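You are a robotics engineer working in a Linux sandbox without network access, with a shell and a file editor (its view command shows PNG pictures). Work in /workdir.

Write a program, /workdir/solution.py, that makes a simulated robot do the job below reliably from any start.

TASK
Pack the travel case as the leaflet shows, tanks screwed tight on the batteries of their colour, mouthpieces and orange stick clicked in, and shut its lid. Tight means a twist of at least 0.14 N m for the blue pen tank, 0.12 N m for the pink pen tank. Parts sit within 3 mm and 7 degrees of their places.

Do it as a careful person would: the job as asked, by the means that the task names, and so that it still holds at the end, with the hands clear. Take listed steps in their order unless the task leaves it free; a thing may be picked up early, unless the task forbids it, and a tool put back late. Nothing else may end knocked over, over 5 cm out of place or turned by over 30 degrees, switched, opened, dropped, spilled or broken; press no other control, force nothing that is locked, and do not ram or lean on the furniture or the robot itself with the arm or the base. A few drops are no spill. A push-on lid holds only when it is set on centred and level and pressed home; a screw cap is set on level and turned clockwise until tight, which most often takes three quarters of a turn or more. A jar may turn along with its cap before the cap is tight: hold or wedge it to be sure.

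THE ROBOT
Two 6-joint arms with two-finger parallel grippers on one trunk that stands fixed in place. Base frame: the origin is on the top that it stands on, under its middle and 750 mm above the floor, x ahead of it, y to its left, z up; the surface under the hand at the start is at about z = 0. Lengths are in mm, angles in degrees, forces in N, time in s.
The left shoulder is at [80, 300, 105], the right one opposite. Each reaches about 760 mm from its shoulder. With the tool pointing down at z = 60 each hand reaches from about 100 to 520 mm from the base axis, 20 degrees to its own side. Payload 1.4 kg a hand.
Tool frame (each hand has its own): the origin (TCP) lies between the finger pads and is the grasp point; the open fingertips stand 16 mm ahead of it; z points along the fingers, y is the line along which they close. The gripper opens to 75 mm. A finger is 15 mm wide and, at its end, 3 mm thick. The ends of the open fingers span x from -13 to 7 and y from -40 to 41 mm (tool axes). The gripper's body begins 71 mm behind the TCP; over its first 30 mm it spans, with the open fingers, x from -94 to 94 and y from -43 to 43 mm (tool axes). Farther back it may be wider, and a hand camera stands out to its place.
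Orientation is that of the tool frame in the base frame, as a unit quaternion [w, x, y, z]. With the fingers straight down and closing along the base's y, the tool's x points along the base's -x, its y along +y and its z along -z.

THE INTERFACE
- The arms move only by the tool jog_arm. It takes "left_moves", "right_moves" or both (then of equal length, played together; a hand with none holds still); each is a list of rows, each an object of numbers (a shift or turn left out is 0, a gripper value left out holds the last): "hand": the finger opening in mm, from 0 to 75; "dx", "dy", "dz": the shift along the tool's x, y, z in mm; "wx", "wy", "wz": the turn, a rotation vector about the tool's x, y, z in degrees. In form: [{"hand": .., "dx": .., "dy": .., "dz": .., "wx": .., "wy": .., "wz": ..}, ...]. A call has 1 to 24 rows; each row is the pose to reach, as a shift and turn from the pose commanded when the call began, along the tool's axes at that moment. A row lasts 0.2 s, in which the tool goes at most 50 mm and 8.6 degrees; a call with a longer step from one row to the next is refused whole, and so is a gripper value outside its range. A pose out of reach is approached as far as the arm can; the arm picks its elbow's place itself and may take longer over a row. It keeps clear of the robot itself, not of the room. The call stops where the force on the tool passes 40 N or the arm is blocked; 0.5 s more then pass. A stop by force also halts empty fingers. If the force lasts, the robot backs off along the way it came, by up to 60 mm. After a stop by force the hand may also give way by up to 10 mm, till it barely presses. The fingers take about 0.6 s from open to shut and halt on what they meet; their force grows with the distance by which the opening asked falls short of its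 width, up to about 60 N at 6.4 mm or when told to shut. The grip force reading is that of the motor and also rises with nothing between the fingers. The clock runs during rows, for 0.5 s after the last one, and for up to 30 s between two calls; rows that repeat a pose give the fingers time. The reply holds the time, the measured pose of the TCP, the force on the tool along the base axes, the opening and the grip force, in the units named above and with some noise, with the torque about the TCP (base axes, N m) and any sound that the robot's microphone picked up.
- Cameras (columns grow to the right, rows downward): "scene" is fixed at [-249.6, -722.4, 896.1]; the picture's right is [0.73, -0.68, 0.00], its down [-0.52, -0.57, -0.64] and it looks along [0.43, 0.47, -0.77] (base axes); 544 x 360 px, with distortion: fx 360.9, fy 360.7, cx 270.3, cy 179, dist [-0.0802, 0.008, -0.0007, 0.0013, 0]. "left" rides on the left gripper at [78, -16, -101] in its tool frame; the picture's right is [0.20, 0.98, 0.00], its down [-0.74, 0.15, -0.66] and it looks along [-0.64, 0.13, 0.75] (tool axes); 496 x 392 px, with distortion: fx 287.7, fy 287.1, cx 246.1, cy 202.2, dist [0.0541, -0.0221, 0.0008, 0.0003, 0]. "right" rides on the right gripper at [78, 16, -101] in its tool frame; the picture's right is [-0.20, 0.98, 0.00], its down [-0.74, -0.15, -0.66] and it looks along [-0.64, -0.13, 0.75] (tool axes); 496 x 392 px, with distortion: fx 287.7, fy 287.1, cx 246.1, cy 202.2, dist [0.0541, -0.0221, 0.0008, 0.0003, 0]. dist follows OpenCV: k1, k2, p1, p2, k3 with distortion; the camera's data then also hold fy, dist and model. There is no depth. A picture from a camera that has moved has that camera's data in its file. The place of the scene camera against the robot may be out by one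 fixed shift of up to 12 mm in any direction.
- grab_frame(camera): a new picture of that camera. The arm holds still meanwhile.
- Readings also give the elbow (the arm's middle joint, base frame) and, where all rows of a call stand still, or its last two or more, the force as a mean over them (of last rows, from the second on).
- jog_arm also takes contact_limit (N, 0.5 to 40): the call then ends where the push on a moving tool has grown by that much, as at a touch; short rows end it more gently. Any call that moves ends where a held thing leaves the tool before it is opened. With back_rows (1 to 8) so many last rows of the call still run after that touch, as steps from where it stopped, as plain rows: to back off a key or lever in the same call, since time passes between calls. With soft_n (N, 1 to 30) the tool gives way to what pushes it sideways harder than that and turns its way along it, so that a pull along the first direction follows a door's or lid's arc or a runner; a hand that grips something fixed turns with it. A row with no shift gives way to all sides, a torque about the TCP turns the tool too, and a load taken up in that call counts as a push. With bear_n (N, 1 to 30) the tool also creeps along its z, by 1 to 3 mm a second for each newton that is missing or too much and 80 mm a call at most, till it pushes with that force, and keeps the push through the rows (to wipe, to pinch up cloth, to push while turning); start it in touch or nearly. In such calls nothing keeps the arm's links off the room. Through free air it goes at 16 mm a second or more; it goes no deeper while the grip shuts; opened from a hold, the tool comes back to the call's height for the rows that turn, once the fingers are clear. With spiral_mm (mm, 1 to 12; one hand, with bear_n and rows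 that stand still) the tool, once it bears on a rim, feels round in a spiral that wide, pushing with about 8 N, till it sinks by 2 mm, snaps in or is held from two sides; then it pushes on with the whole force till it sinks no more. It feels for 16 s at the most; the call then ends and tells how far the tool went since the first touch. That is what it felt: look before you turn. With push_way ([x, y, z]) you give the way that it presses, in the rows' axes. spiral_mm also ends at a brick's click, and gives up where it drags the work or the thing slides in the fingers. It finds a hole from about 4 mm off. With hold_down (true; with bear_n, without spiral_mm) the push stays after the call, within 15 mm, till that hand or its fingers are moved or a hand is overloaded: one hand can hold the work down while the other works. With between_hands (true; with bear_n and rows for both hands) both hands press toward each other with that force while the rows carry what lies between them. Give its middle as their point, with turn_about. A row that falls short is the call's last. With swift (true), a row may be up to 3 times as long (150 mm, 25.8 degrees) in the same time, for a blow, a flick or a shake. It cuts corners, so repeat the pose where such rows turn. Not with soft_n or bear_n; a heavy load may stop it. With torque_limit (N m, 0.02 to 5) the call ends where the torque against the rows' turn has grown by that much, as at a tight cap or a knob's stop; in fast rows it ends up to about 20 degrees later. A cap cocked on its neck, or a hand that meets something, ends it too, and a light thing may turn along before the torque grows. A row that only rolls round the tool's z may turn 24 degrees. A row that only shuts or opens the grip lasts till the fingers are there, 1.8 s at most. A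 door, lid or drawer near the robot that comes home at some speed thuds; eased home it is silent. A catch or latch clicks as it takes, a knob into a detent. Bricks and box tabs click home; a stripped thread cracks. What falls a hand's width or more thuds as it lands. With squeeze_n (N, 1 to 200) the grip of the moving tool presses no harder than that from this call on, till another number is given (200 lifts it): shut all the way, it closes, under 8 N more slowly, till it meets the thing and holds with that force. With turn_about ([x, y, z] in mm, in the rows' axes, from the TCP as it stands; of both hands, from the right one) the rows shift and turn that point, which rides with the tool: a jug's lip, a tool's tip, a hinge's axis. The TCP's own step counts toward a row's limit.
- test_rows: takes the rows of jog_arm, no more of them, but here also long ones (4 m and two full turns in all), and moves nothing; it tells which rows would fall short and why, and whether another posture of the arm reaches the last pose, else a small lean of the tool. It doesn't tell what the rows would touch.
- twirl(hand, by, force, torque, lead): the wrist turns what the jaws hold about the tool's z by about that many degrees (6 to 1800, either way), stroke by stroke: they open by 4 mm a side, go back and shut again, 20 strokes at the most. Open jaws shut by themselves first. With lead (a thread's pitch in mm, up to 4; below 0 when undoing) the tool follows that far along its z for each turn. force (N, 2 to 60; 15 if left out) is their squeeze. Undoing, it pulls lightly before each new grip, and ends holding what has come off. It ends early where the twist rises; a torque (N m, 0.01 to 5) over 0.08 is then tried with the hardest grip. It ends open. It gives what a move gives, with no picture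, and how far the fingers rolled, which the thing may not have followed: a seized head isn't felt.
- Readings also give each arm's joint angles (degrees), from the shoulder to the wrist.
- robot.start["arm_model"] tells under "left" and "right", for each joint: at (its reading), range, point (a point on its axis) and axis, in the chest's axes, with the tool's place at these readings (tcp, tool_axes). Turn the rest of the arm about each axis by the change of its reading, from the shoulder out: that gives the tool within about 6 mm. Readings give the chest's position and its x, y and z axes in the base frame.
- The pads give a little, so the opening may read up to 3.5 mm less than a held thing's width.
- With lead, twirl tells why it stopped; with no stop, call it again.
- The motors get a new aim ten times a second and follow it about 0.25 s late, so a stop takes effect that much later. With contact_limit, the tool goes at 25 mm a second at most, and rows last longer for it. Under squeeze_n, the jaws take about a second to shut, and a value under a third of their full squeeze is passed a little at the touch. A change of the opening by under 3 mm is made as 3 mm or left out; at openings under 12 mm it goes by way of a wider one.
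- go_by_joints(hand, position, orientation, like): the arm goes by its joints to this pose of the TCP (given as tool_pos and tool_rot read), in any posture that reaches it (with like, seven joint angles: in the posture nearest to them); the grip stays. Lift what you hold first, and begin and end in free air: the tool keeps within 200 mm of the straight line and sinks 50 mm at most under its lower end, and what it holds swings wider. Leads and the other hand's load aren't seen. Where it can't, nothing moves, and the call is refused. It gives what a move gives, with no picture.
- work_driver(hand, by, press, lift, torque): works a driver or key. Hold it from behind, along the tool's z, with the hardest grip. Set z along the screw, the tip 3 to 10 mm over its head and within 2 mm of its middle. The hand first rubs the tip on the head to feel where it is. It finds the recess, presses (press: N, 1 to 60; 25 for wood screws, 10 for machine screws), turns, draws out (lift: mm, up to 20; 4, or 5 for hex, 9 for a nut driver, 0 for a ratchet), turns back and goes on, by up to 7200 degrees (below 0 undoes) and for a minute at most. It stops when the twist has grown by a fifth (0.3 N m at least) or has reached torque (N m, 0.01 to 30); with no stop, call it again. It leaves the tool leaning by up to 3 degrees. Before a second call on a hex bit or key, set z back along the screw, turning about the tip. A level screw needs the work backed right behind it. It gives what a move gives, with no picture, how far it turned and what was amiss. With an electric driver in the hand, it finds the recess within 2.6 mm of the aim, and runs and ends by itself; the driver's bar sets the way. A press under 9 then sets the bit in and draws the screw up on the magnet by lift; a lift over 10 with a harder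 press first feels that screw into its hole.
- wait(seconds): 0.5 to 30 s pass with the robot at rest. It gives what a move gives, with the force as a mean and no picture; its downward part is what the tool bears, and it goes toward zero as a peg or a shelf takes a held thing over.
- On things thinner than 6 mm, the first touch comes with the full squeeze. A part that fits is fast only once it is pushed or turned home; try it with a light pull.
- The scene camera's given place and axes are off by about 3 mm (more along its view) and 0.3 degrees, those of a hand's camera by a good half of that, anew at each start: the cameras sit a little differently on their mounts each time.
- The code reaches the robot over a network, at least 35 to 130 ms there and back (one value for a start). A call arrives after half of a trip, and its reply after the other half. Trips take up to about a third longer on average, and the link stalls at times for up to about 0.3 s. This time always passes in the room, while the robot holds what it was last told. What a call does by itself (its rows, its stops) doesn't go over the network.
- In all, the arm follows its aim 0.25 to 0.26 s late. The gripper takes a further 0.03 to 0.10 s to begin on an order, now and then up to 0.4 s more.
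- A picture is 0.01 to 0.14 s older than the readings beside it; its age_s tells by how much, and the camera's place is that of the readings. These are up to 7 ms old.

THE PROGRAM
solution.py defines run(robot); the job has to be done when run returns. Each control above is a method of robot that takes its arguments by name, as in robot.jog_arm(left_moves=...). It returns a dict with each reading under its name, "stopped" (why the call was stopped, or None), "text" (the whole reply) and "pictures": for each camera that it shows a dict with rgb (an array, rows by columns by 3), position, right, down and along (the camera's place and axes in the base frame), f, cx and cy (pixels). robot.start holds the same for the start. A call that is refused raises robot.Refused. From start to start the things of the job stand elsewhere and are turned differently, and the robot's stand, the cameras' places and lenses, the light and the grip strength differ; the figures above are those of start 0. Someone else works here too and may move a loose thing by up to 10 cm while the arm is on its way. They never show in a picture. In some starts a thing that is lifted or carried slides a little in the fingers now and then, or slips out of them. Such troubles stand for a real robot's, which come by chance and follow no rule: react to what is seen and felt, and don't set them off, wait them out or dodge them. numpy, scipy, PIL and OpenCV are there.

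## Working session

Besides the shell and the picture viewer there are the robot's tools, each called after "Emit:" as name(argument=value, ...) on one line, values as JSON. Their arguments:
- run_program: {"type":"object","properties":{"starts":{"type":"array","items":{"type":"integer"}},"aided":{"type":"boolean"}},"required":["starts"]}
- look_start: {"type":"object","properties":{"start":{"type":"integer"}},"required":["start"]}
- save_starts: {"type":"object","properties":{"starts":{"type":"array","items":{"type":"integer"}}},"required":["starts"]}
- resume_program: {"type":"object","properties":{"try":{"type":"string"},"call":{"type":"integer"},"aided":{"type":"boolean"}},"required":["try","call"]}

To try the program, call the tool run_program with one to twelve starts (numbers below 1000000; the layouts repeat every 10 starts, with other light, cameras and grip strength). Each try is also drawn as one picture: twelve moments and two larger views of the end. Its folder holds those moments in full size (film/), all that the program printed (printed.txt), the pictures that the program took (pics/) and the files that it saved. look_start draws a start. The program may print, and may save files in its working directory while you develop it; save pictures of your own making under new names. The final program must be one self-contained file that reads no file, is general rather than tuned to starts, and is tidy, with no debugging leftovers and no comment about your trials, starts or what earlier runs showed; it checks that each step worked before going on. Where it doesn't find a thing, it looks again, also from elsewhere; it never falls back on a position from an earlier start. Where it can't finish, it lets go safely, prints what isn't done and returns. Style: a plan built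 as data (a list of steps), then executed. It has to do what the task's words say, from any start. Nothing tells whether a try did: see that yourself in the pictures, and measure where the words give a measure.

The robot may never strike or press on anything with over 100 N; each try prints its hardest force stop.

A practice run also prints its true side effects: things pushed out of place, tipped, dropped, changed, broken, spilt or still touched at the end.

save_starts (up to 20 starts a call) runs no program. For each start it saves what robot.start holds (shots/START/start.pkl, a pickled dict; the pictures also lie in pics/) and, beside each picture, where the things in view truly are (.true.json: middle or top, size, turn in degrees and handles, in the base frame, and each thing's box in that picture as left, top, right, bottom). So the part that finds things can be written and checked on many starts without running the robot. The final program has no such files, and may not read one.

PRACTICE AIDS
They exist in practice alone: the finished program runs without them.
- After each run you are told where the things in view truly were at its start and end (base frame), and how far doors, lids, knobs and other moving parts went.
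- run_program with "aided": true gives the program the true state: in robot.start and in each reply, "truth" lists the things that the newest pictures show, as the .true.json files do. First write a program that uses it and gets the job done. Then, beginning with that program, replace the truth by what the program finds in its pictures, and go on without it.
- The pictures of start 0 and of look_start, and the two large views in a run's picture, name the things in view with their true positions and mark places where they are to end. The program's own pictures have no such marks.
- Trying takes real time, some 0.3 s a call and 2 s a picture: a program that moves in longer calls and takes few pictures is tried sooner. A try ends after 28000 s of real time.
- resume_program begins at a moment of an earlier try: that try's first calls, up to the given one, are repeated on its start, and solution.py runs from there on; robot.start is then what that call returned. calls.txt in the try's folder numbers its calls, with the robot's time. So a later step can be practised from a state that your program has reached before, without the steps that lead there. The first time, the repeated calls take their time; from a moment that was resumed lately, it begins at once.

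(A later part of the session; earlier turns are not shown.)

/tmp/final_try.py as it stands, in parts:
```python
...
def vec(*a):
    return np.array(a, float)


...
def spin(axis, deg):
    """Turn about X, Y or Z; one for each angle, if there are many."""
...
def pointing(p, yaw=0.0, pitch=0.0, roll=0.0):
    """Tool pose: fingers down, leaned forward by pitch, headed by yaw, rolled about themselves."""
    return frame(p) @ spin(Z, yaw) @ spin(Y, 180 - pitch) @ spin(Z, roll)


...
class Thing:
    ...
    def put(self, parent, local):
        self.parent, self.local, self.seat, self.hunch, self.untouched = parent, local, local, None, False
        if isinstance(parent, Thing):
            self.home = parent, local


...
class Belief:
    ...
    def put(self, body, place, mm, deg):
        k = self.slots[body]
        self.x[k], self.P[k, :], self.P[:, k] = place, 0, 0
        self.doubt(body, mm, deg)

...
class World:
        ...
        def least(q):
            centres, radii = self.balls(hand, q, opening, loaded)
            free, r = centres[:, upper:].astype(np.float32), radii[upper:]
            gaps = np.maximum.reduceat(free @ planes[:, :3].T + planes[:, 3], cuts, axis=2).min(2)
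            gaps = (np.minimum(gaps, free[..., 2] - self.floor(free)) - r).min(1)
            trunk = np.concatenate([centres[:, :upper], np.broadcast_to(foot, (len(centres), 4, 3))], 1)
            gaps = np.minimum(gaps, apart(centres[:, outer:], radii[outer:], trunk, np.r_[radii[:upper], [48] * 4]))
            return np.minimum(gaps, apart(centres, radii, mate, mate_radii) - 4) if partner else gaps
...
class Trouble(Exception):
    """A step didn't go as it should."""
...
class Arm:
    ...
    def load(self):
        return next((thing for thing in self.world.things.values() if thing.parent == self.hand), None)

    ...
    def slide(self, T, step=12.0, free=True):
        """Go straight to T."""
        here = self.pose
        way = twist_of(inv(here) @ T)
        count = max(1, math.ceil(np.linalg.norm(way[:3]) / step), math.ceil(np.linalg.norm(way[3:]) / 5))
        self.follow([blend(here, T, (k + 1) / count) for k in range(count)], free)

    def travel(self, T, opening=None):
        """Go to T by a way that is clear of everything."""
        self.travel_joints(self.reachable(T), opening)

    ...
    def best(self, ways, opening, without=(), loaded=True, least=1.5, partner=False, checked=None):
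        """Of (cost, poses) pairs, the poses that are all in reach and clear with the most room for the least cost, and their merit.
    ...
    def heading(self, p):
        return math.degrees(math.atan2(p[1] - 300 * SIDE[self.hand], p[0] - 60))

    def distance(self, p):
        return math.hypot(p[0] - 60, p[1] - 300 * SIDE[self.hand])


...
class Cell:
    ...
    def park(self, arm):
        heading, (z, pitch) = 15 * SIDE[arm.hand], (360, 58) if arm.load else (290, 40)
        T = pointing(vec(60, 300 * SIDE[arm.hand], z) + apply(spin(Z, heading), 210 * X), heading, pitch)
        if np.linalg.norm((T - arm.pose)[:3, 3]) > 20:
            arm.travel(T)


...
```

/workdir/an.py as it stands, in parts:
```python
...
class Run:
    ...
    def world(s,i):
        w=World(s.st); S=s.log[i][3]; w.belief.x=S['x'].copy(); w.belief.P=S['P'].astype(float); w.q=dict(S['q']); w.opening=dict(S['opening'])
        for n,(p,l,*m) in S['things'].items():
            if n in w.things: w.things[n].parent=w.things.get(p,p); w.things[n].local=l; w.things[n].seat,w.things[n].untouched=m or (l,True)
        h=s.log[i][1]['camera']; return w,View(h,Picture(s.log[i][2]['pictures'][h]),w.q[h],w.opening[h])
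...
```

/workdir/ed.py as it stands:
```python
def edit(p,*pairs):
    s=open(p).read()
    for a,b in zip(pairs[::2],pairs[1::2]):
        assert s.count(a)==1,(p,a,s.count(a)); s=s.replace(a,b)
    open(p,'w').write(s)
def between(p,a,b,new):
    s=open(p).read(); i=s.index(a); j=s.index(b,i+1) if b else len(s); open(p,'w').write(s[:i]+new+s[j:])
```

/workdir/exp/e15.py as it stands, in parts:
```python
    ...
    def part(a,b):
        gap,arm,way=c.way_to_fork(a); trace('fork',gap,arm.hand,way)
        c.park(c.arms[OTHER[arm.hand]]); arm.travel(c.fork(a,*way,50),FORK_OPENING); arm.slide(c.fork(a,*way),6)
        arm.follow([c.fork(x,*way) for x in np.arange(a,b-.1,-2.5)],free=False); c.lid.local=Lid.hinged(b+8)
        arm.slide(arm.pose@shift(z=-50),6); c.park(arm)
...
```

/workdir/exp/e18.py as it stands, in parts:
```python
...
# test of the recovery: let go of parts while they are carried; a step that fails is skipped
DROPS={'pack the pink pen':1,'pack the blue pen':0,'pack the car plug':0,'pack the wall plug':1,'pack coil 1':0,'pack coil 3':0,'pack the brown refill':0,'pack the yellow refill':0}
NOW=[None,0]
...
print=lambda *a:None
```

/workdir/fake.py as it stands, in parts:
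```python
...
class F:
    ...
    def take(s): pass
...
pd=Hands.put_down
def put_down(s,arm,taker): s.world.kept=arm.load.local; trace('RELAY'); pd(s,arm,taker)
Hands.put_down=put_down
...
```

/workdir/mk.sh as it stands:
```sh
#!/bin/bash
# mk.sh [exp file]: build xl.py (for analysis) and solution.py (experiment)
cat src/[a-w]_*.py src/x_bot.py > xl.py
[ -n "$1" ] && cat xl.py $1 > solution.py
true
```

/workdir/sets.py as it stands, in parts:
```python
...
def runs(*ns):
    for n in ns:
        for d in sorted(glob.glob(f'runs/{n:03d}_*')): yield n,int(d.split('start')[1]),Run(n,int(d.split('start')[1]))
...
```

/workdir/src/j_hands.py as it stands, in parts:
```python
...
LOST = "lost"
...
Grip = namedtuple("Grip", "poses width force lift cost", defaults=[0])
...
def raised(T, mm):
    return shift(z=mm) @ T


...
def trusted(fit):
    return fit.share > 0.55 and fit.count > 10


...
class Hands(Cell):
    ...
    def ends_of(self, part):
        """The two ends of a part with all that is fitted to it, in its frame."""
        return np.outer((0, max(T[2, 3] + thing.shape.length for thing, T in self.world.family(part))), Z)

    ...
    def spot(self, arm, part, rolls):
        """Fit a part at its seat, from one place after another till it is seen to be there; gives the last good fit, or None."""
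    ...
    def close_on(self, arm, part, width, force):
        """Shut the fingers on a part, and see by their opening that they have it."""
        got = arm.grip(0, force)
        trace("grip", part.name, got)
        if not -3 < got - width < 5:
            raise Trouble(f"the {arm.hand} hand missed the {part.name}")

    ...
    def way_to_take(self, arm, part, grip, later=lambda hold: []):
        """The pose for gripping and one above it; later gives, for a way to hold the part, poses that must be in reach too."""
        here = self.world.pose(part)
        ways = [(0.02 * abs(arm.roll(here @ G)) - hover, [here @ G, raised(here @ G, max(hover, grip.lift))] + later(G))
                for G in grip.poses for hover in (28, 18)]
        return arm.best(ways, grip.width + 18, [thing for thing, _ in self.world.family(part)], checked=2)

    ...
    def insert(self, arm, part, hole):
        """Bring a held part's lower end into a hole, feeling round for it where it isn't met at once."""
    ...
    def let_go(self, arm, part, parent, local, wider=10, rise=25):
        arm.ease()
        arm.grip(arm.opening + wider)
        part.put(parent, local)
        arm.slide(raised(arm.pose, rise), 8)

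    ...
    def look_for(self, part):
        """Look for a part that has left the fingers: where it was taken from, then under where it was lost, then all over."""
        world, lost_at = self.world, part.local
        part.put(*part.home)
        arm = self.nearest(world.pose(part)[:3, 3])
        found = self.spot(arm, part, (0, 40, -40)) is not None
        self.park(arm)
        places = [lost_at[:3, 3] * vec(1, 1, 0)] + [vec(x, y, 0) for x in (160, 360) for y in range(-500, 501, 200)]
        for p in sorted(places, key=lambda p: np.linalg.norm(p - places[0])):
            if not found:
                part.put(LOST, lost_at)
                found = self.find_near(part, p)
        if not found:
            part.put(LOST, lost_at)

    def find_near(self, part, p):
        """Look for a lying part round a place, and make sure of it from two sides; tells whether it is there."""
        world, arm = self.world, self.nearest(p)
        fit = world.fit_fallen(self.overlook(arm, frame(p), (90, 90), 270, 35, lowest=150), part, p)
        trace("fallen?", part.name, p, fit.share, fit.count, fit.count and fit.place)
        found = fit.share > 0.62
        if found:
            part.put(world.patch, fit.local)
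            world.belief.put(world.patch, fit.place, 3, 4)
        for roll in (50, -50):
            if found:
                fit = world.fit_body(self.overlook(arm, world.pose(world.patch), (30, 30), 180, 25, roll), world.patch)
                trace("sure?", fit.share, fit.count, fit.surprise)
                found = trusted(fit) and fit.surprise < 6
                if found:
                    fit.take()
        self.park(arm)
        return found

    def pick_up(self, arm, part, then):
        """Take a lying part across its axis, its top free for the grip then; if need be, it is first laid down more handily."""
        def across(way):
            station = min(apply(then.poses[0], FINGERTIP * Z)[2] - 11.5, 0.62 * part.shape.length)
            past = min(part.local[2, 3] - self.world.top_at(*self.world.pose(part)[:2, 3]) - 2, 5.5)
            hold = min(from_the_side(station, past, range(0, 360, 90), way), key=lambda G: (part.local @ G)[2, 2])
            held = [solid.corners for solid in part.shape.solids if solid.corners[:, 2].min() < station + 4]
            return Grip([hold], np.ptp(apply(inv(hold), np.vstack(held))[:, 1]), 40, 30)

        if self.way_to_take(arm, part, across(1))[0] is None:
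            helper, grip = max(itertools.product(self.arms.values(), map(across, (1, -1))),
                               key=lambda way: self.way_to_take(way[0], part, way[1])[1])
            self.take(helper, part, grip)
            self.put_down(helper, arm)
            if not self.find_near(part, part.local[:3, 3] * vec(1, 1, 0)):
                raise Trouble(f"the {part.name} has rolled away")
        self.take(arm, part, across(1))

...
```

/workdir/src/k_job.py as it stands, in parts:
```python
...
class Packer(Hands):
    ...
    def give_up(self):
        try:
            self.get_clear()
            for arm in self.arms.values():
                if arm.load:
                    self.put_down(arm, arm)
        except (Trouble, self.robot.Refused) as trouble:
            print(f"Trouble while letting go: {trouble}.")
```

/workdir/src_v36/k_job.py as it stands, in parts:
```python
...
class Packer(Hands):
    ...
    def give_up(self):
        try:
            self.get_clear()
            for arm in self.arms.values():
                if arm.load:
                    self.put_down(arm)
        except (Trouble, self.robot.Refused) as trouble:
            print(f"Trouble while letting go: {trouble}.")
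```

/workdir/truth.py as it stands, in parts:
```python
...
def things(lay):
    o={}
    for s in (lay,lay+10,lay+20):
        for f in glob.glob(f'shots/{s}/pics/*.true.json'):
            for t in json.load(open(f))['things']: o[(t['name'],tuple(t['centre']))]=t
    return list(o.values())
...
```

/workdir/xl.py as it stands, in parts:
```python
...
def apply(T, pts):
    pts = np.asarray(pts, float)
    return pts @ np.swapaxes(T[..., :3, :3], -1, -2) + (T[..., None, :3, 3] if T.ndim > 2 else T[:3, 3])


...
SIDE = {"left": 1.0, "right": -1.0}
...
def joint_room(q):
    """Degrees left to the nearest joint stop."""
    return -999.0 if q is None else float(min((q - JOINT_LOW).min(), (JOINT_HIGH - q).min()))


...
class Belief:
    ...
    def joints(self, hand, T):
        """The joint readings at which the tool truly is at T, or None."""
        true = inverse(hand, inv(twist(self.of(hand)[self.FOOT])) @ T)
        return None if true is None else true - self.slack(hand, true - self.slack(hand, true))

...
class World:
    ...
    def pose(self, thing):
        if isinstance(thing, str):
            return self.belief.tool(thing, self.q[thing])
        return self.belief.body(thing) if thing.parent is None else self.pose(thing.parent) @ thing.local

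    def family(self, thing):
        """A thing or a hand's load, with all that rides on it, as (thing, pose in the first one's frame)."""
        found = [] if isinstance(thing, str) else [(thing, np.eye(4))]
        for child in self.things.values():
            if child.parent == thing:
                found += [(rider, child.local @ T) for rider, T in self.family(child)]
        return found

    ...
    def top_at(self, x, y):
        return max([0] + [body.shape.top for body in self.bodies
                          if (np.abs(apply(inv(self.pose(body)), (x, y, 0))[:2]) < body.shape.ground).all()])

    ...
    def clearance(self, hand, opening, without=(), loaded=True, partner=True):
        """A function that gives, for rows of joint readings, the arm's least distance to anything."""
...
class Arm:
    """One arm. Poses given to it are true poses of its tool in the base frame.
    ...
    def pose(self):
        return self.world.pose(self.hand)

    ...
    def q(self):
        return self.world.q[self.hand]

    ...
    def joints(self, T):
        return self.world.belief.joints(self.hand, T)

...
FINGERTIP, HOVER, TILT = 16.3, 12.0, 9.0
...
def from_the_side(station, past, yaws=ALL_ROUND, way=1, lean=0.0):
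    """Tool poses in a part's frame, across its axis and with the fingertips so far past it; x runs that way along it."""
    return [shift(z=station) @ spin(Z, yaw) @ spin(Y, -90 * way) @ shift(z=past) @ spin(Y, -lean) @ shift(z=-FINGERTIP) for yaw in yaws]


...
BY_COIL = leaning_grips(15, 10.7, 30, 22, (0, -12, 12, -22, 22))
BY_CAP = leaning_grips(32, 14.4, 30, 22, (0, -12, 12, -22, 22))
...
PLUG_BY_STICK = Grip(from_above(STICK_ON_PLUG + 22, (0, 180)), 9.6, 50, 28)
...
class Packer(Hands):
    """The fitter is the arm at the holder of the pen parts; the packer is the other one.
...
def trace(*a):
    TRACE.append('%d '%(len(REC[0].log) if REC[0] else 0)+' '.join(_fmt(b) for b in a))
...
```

```bash
cd /workdir; cat > drops.py <<'EOF'
"drops.py RUN : what happened after each test drop (first retry only in detail)"
from sets import *
import sys
for n,s,r in runs(int(sys.argv[1])):
    if len(sys.argv)>2 and str(s) not in sys.argv[2:]: continue
    on=False; out=''
    for l in open(r.d+'/trace.txt'):
        w=l.split()
        if len(w)<2: continue
        if w[1]=='DROPPED':
            on=True; k=0; i=int(w[0]); name=w[2:4]; key={'pink':'pink pen battery','blue':'blue pen battery','car':'short car plug','wall':'white wall plug','brown':'tobacco refill','yellow':'vanilla refill','green':'menthol refill','red':'cherry refill','stick':'orange charging stick'}.get(w[2],'brass pen coil')
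            if 'tank' in l: key=w[2]+' pen tank'
            if 'mouth' in l: key='black mouthpiece'
            seen={}
            for e in r.log[i:i+45]:
                for t in e[2].get('truth',[]) if e[0]=='grab_frame' else []:
                    if t['name']==key and (t.get('tilt',0)>8 or 'coil' not in key and 'mouth' not in key): seen[0]=(t['centre'],t.get('tilt'))
            out='%d %s true %s: '%(s,' '.join(w[:1]+w[2:]),seen.get(0))
        elif on and w[1]=='RESULT': on=False; print(out[:520],w[-1])
        elif on and w[1]=='again' and 'test drop' not in l: k+=1; out+='<%s> '%' '.join(w[2:])[-38:]
        elif on and k==0 and w[1]=='fallen?':
            if float(w[-5 if w[-1]!='0' else -3])>.55: out+='%s:?%s '%(w[0],' '.join(w[-5:]))
            else: out+='. '
        elif on and k==0 and w[1] in('sure?','grip','offered','meet'): out+='%s %s, '%(w[1][:4],' '.join(w[-1:] if w[1]=='grip' else w[2:4]))
EOF
python3 drops.py 39
```

```text
84 427 pink battery [218.49 -86.46 143.53] true ([241.0, -80.0, 7.0], 90): 462:?0.94 353 [197.76 -73.36 179.66] sure 0.91 324, sure 0.92 346, grip 12.80, meet 54.09 40.35, offe 0.77 110, offe 0.82 122, offe 0.85 146, grip 12.80, meet 64.61 39.72, offe 0.85 201, offe 0.87 201, offe 0.81 180, grip 12.60,  True
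84 554 blue battery [246.32 28.13 222.59] true ([242.0, 77.0, 27.0], 90): 588:?0.94 357 [192.55 83.45 177.94] sure 0.92 337, sure 0.85 316, grip 12.80, meet 53.97 39.93, offe 0.88 121, offe 0.91 135, offe 0.86 143, grip 12.60, meet 64.86 39.25, offe 0.94 220, offe 0.94 217, offe 0.96 215, grip 12.60,  True
84 679 car plug [235.92 -263.41 70.03] true ([240.0, -307.0, 32.0], 90): 713:?0.65 67 [297.53 -245.87 -85.62] sure 0.64 50, sure 0.64 58, <no room to take the car plug> <no room to take the car plug> <no room to take the car plug>  False
84 875 wall plug [231.57 -77.31 133.53] true ([281.0, -103.0, 11.0], 90): 904:?0.79 94 [237.40 -98.72 -179.51] sure 0.88 82, sure 0.72 71, <no room to take the wall plug> <no room to take the wall plug> <no room to take the wall plug>  False
84 975 coil 1 [256.32 -230.51 125.25] true ([189.0, -281.0, 28.0], 90): 1003:?0.90 80 [189.51 -276.79 24.89] sure 0.88 72, sure 0.93 79, <no room to take the coil 1> <no room to take the coil 1> <no room to take the coil 1>  False
84 1103 coil 3 [237.05 -422.78 125.04] true ([189.0, -281.0, 28.0], 90): grip 0.80, <the right hand missed the coil 3> <the right hand missed the coil 3> <the right hand missed the coil 3>  False
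84 1250 brown refill [272.91 -504.02 99.24] true ([286.0, -558.0, 37.0], 90): 1278:?0.77 119 [286.57 -554.64 -70.33] sure 0.77 121, sure 0.75 117, grip 17.80, 1304:?0.89 133 [276.49 71.52 148.51] sure 0.96 139, sure 0.68 106, grip 17.60, meet 74.48 11.53, offe 0.72 50, offe 0.65 47, offe 0.64 49, grip 13.00,  True
84 1406 yellow refill [204.37 -362.11 102.10] true ([195.0, -363.0, 10.0], 90): 1434:?0.73 111 [190.57 -362.29 -147.56] sure 0.73 98, sure 0.88 130, <no room to take the yellow refill> <no room to take the yellow refill> <no room to take the yellow refill>  False
92 412 pink battery [228.98 -2.74 89.72] true ([244.0, -11.0, 29.0], 90): 447:?0.71 264 [213.88 10.20 129.47] sure 0.45 133, . 455:?0.57 132 [212.12 8.58 127.13] 458:?0.77 88 [274.64 3.99 96.26] sure 0.00 0, 463:?0.69 124 [255.59 -9.26 -83.73] sure 0.55 189, sure 0.50 172, 472:?0.74 65 [182.29 -341.65 -174.31] sure 0.67 98, sure 0.52 111, 479:?0.73 51 [81.79 331.23 -75.58] sure 0.43 140, 484:?0.74 14 [234.71 -215.02 -108.74] sure 0.17 59, 489:?0.65 42 [274.32 251.50 -92.33] sure 0.15 42, 494:?0.72 26 [295.54 -332.6 True
92 631 blue battery [268.56 -245.17 180.24] true ([229.0, -251.0, 27.0], 90): 664:?0.65 181 [188.97 -242.16 160.65] sure 0.90 271, sure 0.92 339, grip 12.70, 687:?0.94 333 [281.32 -97.83 -170.25] sure 0.85 281, sure 0.93 344, grip 12.70, meet 107.83 38.43, offe 0.92 134, offe 0.91 143, offe 0.91 172, grip 12.70, meet 107.82 38.32, offe 0.97 203, offe 0.96 196, offe 0.96 182, grip 12.60,  True
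92 773 car plug [169.39 63.55 68.35] true ([178.0, 55.0, 31.0], 85): 808:?0.69 94 [127.33 129.88 96.06] sure 0.45 71, 813:?0.67 93 [255.08 0.77 -155.53] sure 0.45 68, 818:?0.75 45 [262.93 -3.64 102.06] sure 0.40 59, 823:?0.76 51 [252.75 0.68 -167.36] sure 0.53 82, 828:?0.70 81 [88.13 286.20 -149.01] sure 0.62 53, sure 0.50 35, 836:?0.62 49 [214.94 -58.05 100.64] sure 0.43 64, . 844:?0.58 94 [94.48 -298.41 -87.84] 847:?0.88 23 [226.74 -336.28 -170.81] sure 0.41 24, 854:?0.70 85 [33.45 523.19 144.07] sure 0.68 71, su False
92 1032 wall plug [257.70 -9.68 194.03] true ([380.0, -39.0, 11.0], 90): 1060:?0.89 89 [401.24 -68.52 -49.97] sure 0.97 111, sure 0.95 123, grip 29.60, 1090:?0.86 115 [319.86 -61.57 98.04] sure 0.87 116, sure 0.78 90, <no room to take the wall plug> <no room to take the wall plug> <commanded pose is now the measured one>  False
92 1195 coil 1 [243.48 79.76 107.88] true ([244.0, 100.0, 57.0], 90): 1224:?0.99 80 [242.72 96.90 -79.39] sure 0.92 79, sure 0.93 75, grip 9.80, meet 132.46 10.38, offe 0.76 38, offe 0.60 32, offe 0.54 29, grip 9.60,  True
92 1331 coil 3 [261.90 140.98 106.72] true None: grip 0.00, <the left hand missed the coil 3> <the left hand missed the coil 3> <the left hand missed the coil 3>  False
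92 1466 brown refill [192.88 174.29 105.04] true ([240.0, 172.0, 10.0], 90): grip 0.00, <the left hand missed the brown refill> <the left hand missed the brown refill> <the left hand missed the brown refill>  False
92 1602 yellow refill [203.16 155.82 123.51] true ([113.0, 304.0, 9.0], 90): grip 0.00, <the left hand missed the yellow refill> <the left hand missed the yellow refill> <the left hand missed the yellow refill>  False
```

```bash
cd /workdir && grep -h "placed" runs/039_start*/trace.txt | awk '$(NF-7)<0.8' | cut -c1-90 | awk '{printf "%s; ", $0}' | sed 's/\[[^]]*\]//g; s/placed //g' | cut -c1-2600; cat > t.py <<'EOF'
from sets import *
def cell(r,i):
    c=Packer(type('R',(),{'start':r.st})()); w,v=r.world(i); c.world=w; c.things=w.things; c.arms={h:Arm(None,w,h) for h in SIDE}; return c,w,v
for s,name,after,then in ((84,'wall plug',904,PLUG_BY_STICK),(84,'coil 1',1003,BY_COIL[0]),(84,'yellow refill',1434,BY_CAP[0]),(92,'wall plug',1090,PLUG_BY_STICK)):
    r=Run(39,s); i=[k for k in r.pics if k>=after][1]; c,w,v=cell(r,i); part=w.things[name]; print(s,name,w.pose(part)[:3,3],w.pose(part)[:3,2])
    for way in (1,-1):
        station = min(apply(then.poses[0], FINGERTIP * Z)[2] - 11.5, 0.62 * part.shape.length)
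        past = min(part.local[2, 3] - w.top_at(*w.pose(part)[:2, 3]) - 2, 5.5)
        hold = min(from_the_side(station, past, range(0, 360, 90), way), key=lambda G: (part.local @ G)[2, 2])
        for h,a in c.arms.items():
            T=w.pose(part)@hold; q=a.joints(T)
            if q is None: print('  ',way,h,None); continue
            cl=[w.clearance(h,part.shape.thickness+o,[t for t,_ in w.family(part)]+wo,partner=False)(q)[0] for o,wo in((18,[]),(8,[]),(18,[w.things['lid']]))]
            print('  ',way,h,'room %.0f'%joint_room(q),q.round(),np.round(cl,1))
EOF
python3 t.py
```

```text
453 pink battery 0.05 8 ; 455 pink battery 0.11 15 ; 457 pink battery 0.15 15 ; 580 blue battery 0.19 8 ; 582 blue battery 0.12 18 ; 584 blue battery 0.21 30 ; 705 car plug 0.32 46 ; 707 car plug 0.35 48 ; 710 car plug 0.30 43 ; 744 car plug 0.71 67 ; 770 car plug 0.52 50 ; 772 car plug 0.72 60 ; 896 wall plug 0.00 0 ; 898 wall plug 0.04 5 ; 900 wall plug 0.10 13 ; 996 coil 1 0.32 12 ; 998 coil 1 0.36 16 ; 1000 coil 1 0.39 18 ; 1124 coil 3 0.34 15 ; 1126 coil 3 0.27 12 ; 1271 brown refill 0.24 12 ; 1273 brown refill 0.18 10 ; 1275 brown refill 0.41 20 ; 1361 brown refill 0.75 39 ; 1427 yellow refill 0.24 14 ; 1429 yellow refill 0.23 14 ; 1431 yellow refill 0.30 9 ; 1514 red refill 0.74 37 ; 440 pink battery 0.16 10 ; 442 pink battery 0.17 7 ; 444 pink battery 0.07 7 ; 657 blue battery 0.29 12 ; 659 blue battery 0.33 14 ; 661 blue battery 0.17 36 ; 759 blue battery 0.73 119 ; 801 car plug 0.36 53 ; 803 car plug 0.36 53 ; 805 car plug 0.41 67 ; 900 car plug 0.47 68 ; 902 car plug 0.49 79 ; 904 car plug 0.54 80 ; 939 car plug 0.76 55 ; 941 car plug 0.68 53 ; 1053 wall plug 0.00 0 ; 1055 wall plug 0.00 0 ; 1057 wall plug 0.00 0 ; 1161 wall plug 0.78 94 ; 1216 coil 1 0.29 14 ; 1218 coil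 1 0.39 18 ; 1221 coil 1 0.27 12 ; 1352 coil 3 0.26 12 ; 1354 coil 3 0.27 12 ; 1487 brown refill 0.58 14 ; 1489 brown refill 0.25 12 ; 1491 brown refill 0.24 14 ; 1623 yellow refill 0.60 15 ; 1625 yellow refill 0.28 8 ; 1627 yellow refill 0.27 15 ; 
84 wall plug [298.41 -99.44  11.  ] [-1.   -0.01  0.  ]
   1 left room 20 [58. 49. 58. 68. 86. 60.] [-32.6 -32.6 -11. ]
   1 right room 34 [ 37.  16. 110.  54.  90.  39.] [-32.6 -32.6 -11. ]
   -1 left room 8 [  67.   38.   76.   61.   85. -110.] [-10.9  -5.9 -10.9]
   -1 right room -11 [  48.    3.  126.   51.   90. -129.] [-24.5 -24.5 -10.9]
84 coil 1 [ 174.05 -284.55   27.35] [0.91 0.41 0.  ]
   1 left None
   1 right room -39 [ -2. -46. 151.  75.  90. 157.] [-34.7 -34.7 -34.7]
   -1 left None
   -1 right room 28 [ 11. -21. 141.  60.  90. -10.] [-30.4 -30.4 -30.4]
84 yellow refill [ 212.02 -348.62    9.5 ] [-0.83 -0.55  0.  ]
   1 left None
   1 right room 33 [-13. -15. 142.  53.  91. -43.] [-6.7 -6.3 -6.7]
   -1 left None
   -1 right room 9 [-41. -28. 150.  59.  91. 109.] [-5. -2. -5.]
92 wall plug [ 328.91 -122.67   11.  ] [-0.14  0.99  0.  ]
   1 left None
   1 right room 7 [ 31.  15. 112.  52.  89. 111.] [5.5 5.5 5.5]
   -1 left room -33 [ 53.  40.  73.  67.  90. 151.] [5.5 5.5 5.5]
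   -1 right room 33 [ 44.  23. 101.  55.  89. -56.] [5.5 5.5 5.5]
```

```bash
cd /workdir && cat > /tmp/e2.py <<'EOF'
import sys; sys.path.insert(0,'/workdir')
from ed import *
edit('src/j_hands.py',
 '''        if not -3 < got - width < 5:
''','''        if got < 3 and isinstance(part.parent, Thing):
            part.put(LOST, self.world.pose(part))
        if not -3 < got - width < 5:
''',
 '''        found = self.spot(arm, part, (0, 40, -40)) is not None
''','''        fit = self.spot(arm, part, (0, 40, -40))
        found = fit is not None and fit.share > 0.65 and fit.count > 25
''',
 '''                trace("sure?", fit.share, fit.count, fit.surprise)
                found = trusted(fit) and fit.surprise < 6
''','''                trace("sure?", fit.share, fit.count, fit.surprise)
                found = fit.share > 0.66 and fit.count > 25 and fit.surprise < 6
''')
between('src/j_hands.py','    def pick_up(self, arm, part, then):',None,'''    def across(self, part, station, way, leans):
        """The grip from above on a lying part, at a station along it."""
        world = self.world
        room = part.local[2, 3] - world.top_at(*world.pose(part)[:2, 3]) - 2
        holds = [min(from_the_side(station, min(room - abs(lean) / 8, 5.5), range(0, 360, 90), way, lean),
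                     key=lambda G: (part.local @ G)[2, 2]) for lean in leans]
        bits = [apply(T, solid.corners) for thing, T in world.family(part) for solid in thing.shape.solids]
        held = np.vstack([bit for bit in bits if bit[:, 2].min() - 4 < station < bit[:, 2].max() + 4])
        return Grip(holds, np.ptp(held @ holds[0][:3, 1]), 40, 30)

    def pick_up(self, arm, part, then):
        """Take a lying part so that its top stays free for the grip then; if need be, it is first laid down more handily."""
        def wanted():
            return self.across(part, min(apply(then.poses[0], FINGERTIP * Z)[2] - 11.5, 0.62 * part.shape.length), 1, (0, -15, -25))

        if self.way_to_take(arm, part, wanted())[0] is None:
            grips = [self.across(part, share * self.ends_of(part)[1, 2], way, (0, -15, 15, -25, 25, 35))
                     for share in (0.4, 0.25, 0.8) for way in (1, -1)]
            helper, grip = max(itertools.product(self.arms.values(), grips), key=lambda way: self.way_to_take(way[0], part, way[1])[1])
            hold = wanted().poses[0]
            self.take(helper, part, grip)
            self.put_down(helper, lambda P: -3 * min(joint_room(arm.joints(P @ hold)), 15))
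            if not self.find_near(part, part.local[:3, 3] * vec(1, 1, 0)):
                raise Trouble(f"the {part.name} has rolled away")
        self.take(arm, part, wanted())

    def put_down(self, arm, cost=lambda _: 0):
        """Set what a hand holds on the bare table beside one of the bodies, where its pose costs least."""
        world, part, ways = self.world, arm.load, []
        x, _, z = part.local[:3, 2]
        level = spin(Y, math.degrees(math.atan(z / x)) if abs(z) < 0.8 else 0)
        corners = [apply(T, solid.corners) for thing, T in world.family(arm.hand) for solid in thing.shape.solids]
        height = apply(level, np.vstack(corners + [(-8, 0, FINGERTIP), (6, 0, FINGERTIP)]))[:, 2].max() + 0.5
        for body, a, b, roll in itertools.product(world.bodies, (-1, -0.5, 0, 0.5, 1), (-1, 1), range(-120, 121, 20)):
            p = apply(world.pose(body), (a * body.shape.ground[0], b * (body.shape.ground[1] + 45), height))
            T = pointing(p, arm.heading(p), 0, roll) @ level
            if p[0] > 140 and not any(world.top_at(*end[:2]) for end in apply(T @ part.local, self.ends_of(part))):
                ways.append((arm.distance(p) / 100 + cost(T @ part.local), [raised(T, 20), raised(T, 45), T]))
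        poses, _ = arm.best(ways, arm.opening + 10, least=8, checked=2)
        if poses is None:
            raise Trouble(f"no room to put the {part.name} down")
        arm.travel(poses[1])
        arm.slide(poses[2], 3, free=False)
        self.let_go(arm, part, LOST, poses[2], rise=45)
        self.park(arm)
''')
edit('src/k_job.py','self.put_down(arm, arm)','self.put_down(arm)')
edit('fake.py',"def put_down(s,arm,taker): s.world.kept=arm.load.local; trace('RELAY'); pd(s,arm,taker)","def put_down(s,arm,*a): s.world.kept=arm.load.local; trace('RELAY'); pd(s,arm,*a)")
EOF
python3 /tmp/e2.py; python3 final.py /tmp/final_try.py; grep -n "def joint_room" -A4 src/a_kin.py; grep -n "def pointing" -A5 src/a_kin.py; ./mk.sh exp/e18.py && ./dry.sh " again\|RELAY\|Error" 0 2 | sed 's/RESULT pack//g; s/[0-9]* again test drop;/D;/g'
```

```text
undefined set() lines 2220 longest 140
158:def joint_room(q):
159-    """Degrees left to the nearest joint stop."""
160-    return -999.0 if q is None else float(min((q - JOINT_LOW).min(), (JOINT_HIGH - q).min()))
85:def pointing(p, yaw=0.0, pitch=0.0, roll=0.0):
86-    """Tool pose: fingers down, leaned forward by pitch, headed by yaw, rolled about themselves."""
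87-    return frame(p) @ spin(Z, yaw) @ spin(Y, 180 - pitch) @ spin(Z, roll)
88-
89-
90-# ---------------------------------------------------------------- arm model
 the pink pen True; the blue pen True; the car plug True; the wall plug True; coil 1 True; coil 3 True; the brown refill True; the yellow refill True;D;358 RELAY;D;D;D;D;898 again no room to take the coil 1;934 RELAY;954 again no room to take the coil 1;989 RELAY;D;1143 RELAY;D;1311 RELAY;1329 again no room to take the brown refill;1371 RELAY;D;1517 RELAY;
 the pink pen True; the blue pen True; the car plug True; the wall plug True; coil 1 True; coil 3 True; the brown refill True; the yellow refill True;D;D;509 RELAY;D;637 again no room to take the car plug;669 again no room to take the car plug;D;D;970 again no room to take the coil 1;1013 RELAY;D;D;1324 RELAY;1339 again no room to take the brown refill;1380 RELAY;D;1536 RELAY;
```

```bash
cd /workdir && python3 - <<'EOF'
import sys; sys.path.insert(0,'/workdir')
from ed import *
edit('exp/e18.py',"DROPS={'pack the pink pen':1,'pack the blue pen':0,","DROPS={'screw the blue tank tight':0,'stand the pink pen back':0,")
EOF
./mk.sh exp/e18.py
```

```text
(no output)
```

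Emit:
run_program(starts=[85,86,97,88], aided=true)

```text
start 85: the program ran to its end; ended at 2985 s after 1588 calls; force stops 0; side effects: none; picture: runs/040_start85/film.png
truly, at the start (base frame, mm): travel case middle [216.0, -238.0, 11.0], turned -97.0 degrees; blue pen battery middle [201.0, 110.0, 41.0], turned -91.0 degrees; pink pen battery middle [200.0, 60.0, 41.0], turned -91.0 degrees; white wall plug middle [188.0, -15.0, 27.0], turned 179.0 degrees; short car plug middle [165.0, -485.0, 21.0], turned -178.0 degrees; tobacco refill middle [263.0, -506.0, 27.0], turned -88.0 degrees; brass pen coil middle [212.0, -415.0, 18.0], turned -88.0 degrees; menthol refill middle [261.0, -414.0, 27.0], turned -88.0 degrees; brass pen coil middle [213.0, -461.0, 18.0], turned -88.0 degrees; vanilla refill middle [262.0, -460.0, 27.0], turned -88.0 degrees; brass pen coil middle [214.0, -507.0, 18.0], turned -88.0 degrees; cherry refill middle [265.0, -552.0, 27.0], turned -88.0 degrees; brass pen coil middle [216.0, -553.0, 18.0], turned -88.0 degrees; blue pen tank middle [153.0, 61.0, 31.0], turned -91.0 degrees; pink pen tank middle [154.0, 111.0, 31.0], turned -91.0 degrees; orange charging stick middle [113.0, -13.0, 29.0], turned 179.0 degrees
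truly, at the end (base frame, mm): travel case middle [216.0, -238.0, 11.0], turned -97.0 degrees; blue pen battery middle [170.0, -170.0, 20.0], turned 173.0 degrees; pink pen battery middle [202.0, -173.0, 20.0], turned 173.0 degrees; white wall plug middle [244.0, -165.0, 23.0], turned 129.0 degrees; short car plug middle [281.0, -319.0, 32.0], turned 174.0 degrees; tobacco refill middle [612.0, -273.0, 10.0], turned -143.0 degrees; menthol refill middle [224.0, -327.0, 29.0], turned -57.0 degrees; vanilla refill middle [191.0, -368.0, 10.0], turned -103.0 degrees; brass pen coil middle [208.0, -397.0, 27.0], turned -31.0 degrees; cherry refill middle [151.0, -319.0, 29.0], turned -90.0 degrees; brass pen coil middle [273.0, -254.0, 24.0], turned 73.0 degrees; blue pen tank middle [163.0, -225.0, 20.0], turned -7.0 degrees; black mouthpiece middle [159.0, -251.0, 20.0], turned -7.0 degrees; pink pen tank middle [195.0, -228.0, 20.0], turned -7.0 degrees; black mouthpiece middle [191.0, -255.0, 20.0], turned 173.0 degrees; orange charging stick middle [240.0, -196.0, 23.0], turned 28.0 degrees
truly, parts that move: travel case lid turns from 0 (shut) to 112 (open) degrees: 112 at the start, 112 to 112 on the way, 112 at the end
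RESULT screw the blue tank tight True
RESULT stand the pink pen back True
RESULT pack the car plug False
RESULT pack the wall plug True
RESULT pack coil 1 False
RESULT pack coil 3 False
RESULT pack the brown refill False
RESULT pack the yellow refill False

start 86: the program ran to its end; ended at 4336 s after 1892 calls; force stops 0; side effects: none; picture: runs/040_start86/film.png
truly, at the start (base frame, mm): travel case middle [211.0, -202.0, 11.0], turned -83.0 degrees; blue pen battery middle [215.0, 110.0, 41.0], turned -90.0 degrees; pink pen battery middle [215.0, 60.0, 41.0], turned -90.0 degrees; white wall plug middle [205.0, -15.0, 27.0], turned -180.0 degrees; short car plug middle [151.0, -475.0, 21.0], turned 170.0 degrees; tobacco refill middle [244.0, -515.0, 27.0], turned -100.0 degrees; brass pen coil middle [212.0, -416.0, 18.0], turned -100.0 degrees; menthol refill middle [260.0, -424.0, 27.0], turned -100.0 degrees; brass pen coil middle [204.0, -461.0, 18.0], turned -100.0 degrees; vanilla refill middle [252.0, -470.0, 27.0], turned -100.0 degrees; brass pen coil middle [196.0, -507.0, 18.0], turned -100.0 degrees; cherry refill middle [236.0, -560.0, 27.0], turned -100.0 degrees; brass pen coil middle [188.0, -552.0, 18.0], turned -100.0 degrees; blue pen tank middle [168.0, 60.0, 31.0], turned -90.0 degrees; pink pen tank middle [168.0, 110.0, 31.0], turned -90.0 degrees; orange charging stick middle [130.0, -15.0, 29.0], turned 180.0 degrees
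truly, at the end (base frame, mm): travel case middle [211.0, -203.0, 11.0], turned -83.0 degrees; pink pen battery middle [181.0, -142.0, 20.0], turned -173.0 degrees; short car plug middle [107.0, -446.0, 10.0], turned 169.0 degrees; menthol refill middle [239.0, -288.0, 29.0], turned 178.0 degrees; vanilla refill middle [202.0, -281.0, 32.0], turned -119.0 degrees; brass pen coil middle [350.0, -348.0, 6.0], turned 94.0 degrees; cherry refill middle [168.0, -297.0, 29.0], turned -75.0 degrees; brass pen coil middle [270.0, -203.0, 24.0], turned 86.0 degrees; blue pen tank middle [156.0, -201.0, 20.0], turned -173.0 degrees; black mouthpiece middle [159.0, -227.0, 20.0], turned -173.0 degrees; pink pen tank middle [188.0, -197.0, 20.0], turned 7.0 degrees; black mouthpiece middle [191.0, -224.0, 20.0], turned -173.0 degrees; refill holder middle [201.0, -484.0, 7.0], turned -100.0 degrees; travel case lid middle [346.0, -186.0, 88.0], turned to 112.0 degrees (shut 0.0, open 112.0); blue staff t-shirt middle [235.0, 359.0, 38.0], its own corners (two of the hem, then the upper outer ends) [[231.0, 483.0, 3.0], [255.0, 332.0, 2.0], [127.0, 447.0, 1.0], [299.0, 436.0, 1.0]], the middle of its top edge [208.0, 220.0, 8.0], 13% lying open; pen parts holder middle [170.0, 40.0, 10.0], turned -90.0 degrees
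truly, parts that move: travel case lid turns from 0 (shut) to 112 (open) degrees: 112 at the start, 112 to 112 on the way, 112 at the end
RESULT screw the blue tank tight True
RESULT stand the pink pen back True
RESULT pack the car plug False
RESULT pack the wall plug False
RESULT pack coil 1 True
RESULT pack coil 3 False
RESULT pack the brown refill False
RESULT pack the yellow refill False

start 97: the program ran to its end; ended at 4084 s after 1952 calls; force stops 0; side effects: refill vanilla on the floor; picture: runs/040_start97/film.png
truly, at the start (base frame, mm): travel case middle [201.0, -70.0, 11.0], turned 86.0 degrees; blue pen battery middle [182.0, -415.0, 41.0], turned 88.0 degrees; pink pen battery middle [184.0, -365.0, 41.0], turned 88.0 degrees; white wall plug middle [197.0, -290.0, 27.0], turned -2.0 degrees; short car plug middle [272.0, 196.0, 21.0], turned 3.0 degrees; tobacco refill middle [173.0, 214.0, 27.0], turned 93.0 degrees; brass pen coil middle [227.0, 125.0, 18.0], turned 93.0 degrees; menthol refill middle [178.0, 122.0, 27.0], turned 93.0 degrees; vanilla refill middle [176.0, 168.0, 27.0], turned 93.0 degrees; cherry refill middle [171.0, 260.0, 27.0], turned 93.0 degrees; blue pen tank middle [231.0, -366.0, 31.0], turned 88.0 degrees; black mouthpiece middle [277.0, -418.0, 24.0], turned 88.0 degrees; pink pen tank middle [229.0, -416.0, 31.0], turned 88.0 degrees; black mouthpiece middle [279.0, -368.0, 24.0], turned 88.0 degrees; orange charging stick middle [272.0, -293.0, 29.0], turned -2.0 degrees; pen parts holder middle [230.0, -346.0, 10.0], turned 88.0 degrees
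truly, at the end (base frame, mm): travel case middle [201.0, -70.0, 11.0], turned 86.0 degrees; blue pen battery middle [252.0, -136.0, 20.0], turned 176.0 degrees; pink pen battery middle [220.0, -134.0, 20.0], turned 176.0 degrees; white wall plug middle [178.0, -146.0, 23.0], turned -47.0 degrees; short car plug middle [248.0, 66.0, 10.0], turned 27.0 degrees; tobacco refill middle [152.0, 22.0, 29.0], turned -174.0 degrees; menthol refill middle [188.0, 19.0, 29.0], turned 156.0 degrees; brass pen coil middle [139.0, -121.0, 24.0], turned 45.0 degrees; vanilla refill middle [269.0, -226.0, -740.0], turned -14.0 degrees; brass pen coil middle [248.0, 135.0, 27.0], turned 78.0 degrees; cherry refill middle [261.0, 15.0, 29.0], turned 17.0 degrees; brass pen coil middle [144.0, -58.0, 24.0], turned -4.0 degrees; blue pen tank middle [255.0, -81.0, 20.0], turned 176.0 degrees; black mouthpiece middle [257.0, -54.0, 20.0], turned -5.0 degrees; pink pen tank middle [224.0, -79.0, 20.0], turned 176.0 degrees; black mouthpiece middle [225.0, -52.0, 20.0], turned -4.0 degrees
truly, parts that move: travel case lid turns from 0 (shut) to 112 (open) degrees: 112 at the start, 112 to 112 on the way, 112 at the end
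RESULT screw the blue tank tight True
RESULT stand the pink pen back True
RESULT pack the car plug False
RESULT pack the wall plug True
RESULT pack coil 1 True
RESULT pack coil 3 False
RESULT pack the brown refill True
RESULT pack the yellow refill False

start 88: the program ran to its end; ended at 3517 s after 1700 calls; force stops 0; side effects: none; picture: runs/040_start88/film.png
truly, at the start (base frame, mm): travel case middle [216.0, -203.0, 11.0], turned -97.0 degrees; blue pen battery middle [212.0, 111.0, 41.0], turned -95.0 degrees; pink pen battery middle [208.0, 61.0, 41.0], turned -95.0 degrees; white wall plug middle [192.0, -13.0, 27.0], turned 175.0 degrees; short car plug middle [163.0, -484.0, 21.0], turned 179.0 degrees; tobacco refill middle [261.0, -508.0, 27.0], turned -91.0 degrees; brass pen coil middle [213.0, -416.0, 18.0], turned -91.0 degrees; menthol refill middle [262.0, -416.0, 27.0], turned -91.0 degrees; brass pen coil middle [213.0, -462.0, 18.0], turned -91.0 degrees; vanilla refill middle [262.0, -462.0, 27.0], turned -91.0 degrees; brass pen coil middle [212.0, -508.0, 18.0], turned -91.0 degrees; cherry refill middle [261.0, -554.0, 27.0], turned -91.0 degrees; brass pen coil middle [212.0, -554.0, 18.0], turned -91.0 degrees; blue pen tank middle [161.0, 65.0, 31.0], turned -95.0 degrees; pink pen tank middle [165.0, 115.0, 31.0], turned -95.0 degrees; orange charging stick middle [117.0, -7.0, 29.0], turned 175.0 degrees
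truly, at the end (base frame, mm): travel case middle [217.0, -203.0, 11.0], turned -97.0 degrees; blue pen battery middle [170.0, -133.0, 20.0], turned -7.0 degrees; pink pen battery middle [202.0, -138.0, 20.0], turned 173.0 degrees; white wall plug middle [279.0, -21.0, 16.0], turned 106.0 degrees; short car plug middle [288.0, -233.0, 32.0], turned 172.0 degrees; tobacco refill middle [311.0, -65.0, 10.0], turned 33.0 degrees; brass pen coil middle [280.0, -85.0, 6.0], turned -139.0 degrees; menthol refill middle [223.0, -291.0, 29.0], turned -37.0 degrees; brass pen coil middle [282.0, -155.0, 24.0], turned 73.0 degrees; vanilla refill middle [195.0, -370.0, 9.0], turned 117.0 degrees; brass pen coil middle [223.0, -328.0, 6.0], turned 83.0 degrees; cherry refill middle [151.0, -284.0, 29.0], turned 3.0 degrees; brass pen coil middle [274.0, -218.0, 24.0], turned 71.0 degrees; blue pen tank middle [163.0, -188.0, 20.0], turned 173.0 degrees; black mouthpiece middle [160.0, -215.0, 20.0], turned 173.0 degrees; pink pen tank middle [195.0, -193.0, 20.0], turned -7.0 degrees
truly, parts that move: travel case lid turns from 0 (shut) to 112 (open) degrees: 112 at the start, 112 to 112 on the way, 112 at the end
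RESULT screw the blue tank tight True
RESULT stand the pink pen back True
RESULT pack the car plug False
RESULT pack the wall plug False
RESULT pack coil 1 False
RESULT pack coil 3 False
RESULT pack the brown refill False
RESULT pack the yellow refill False
```

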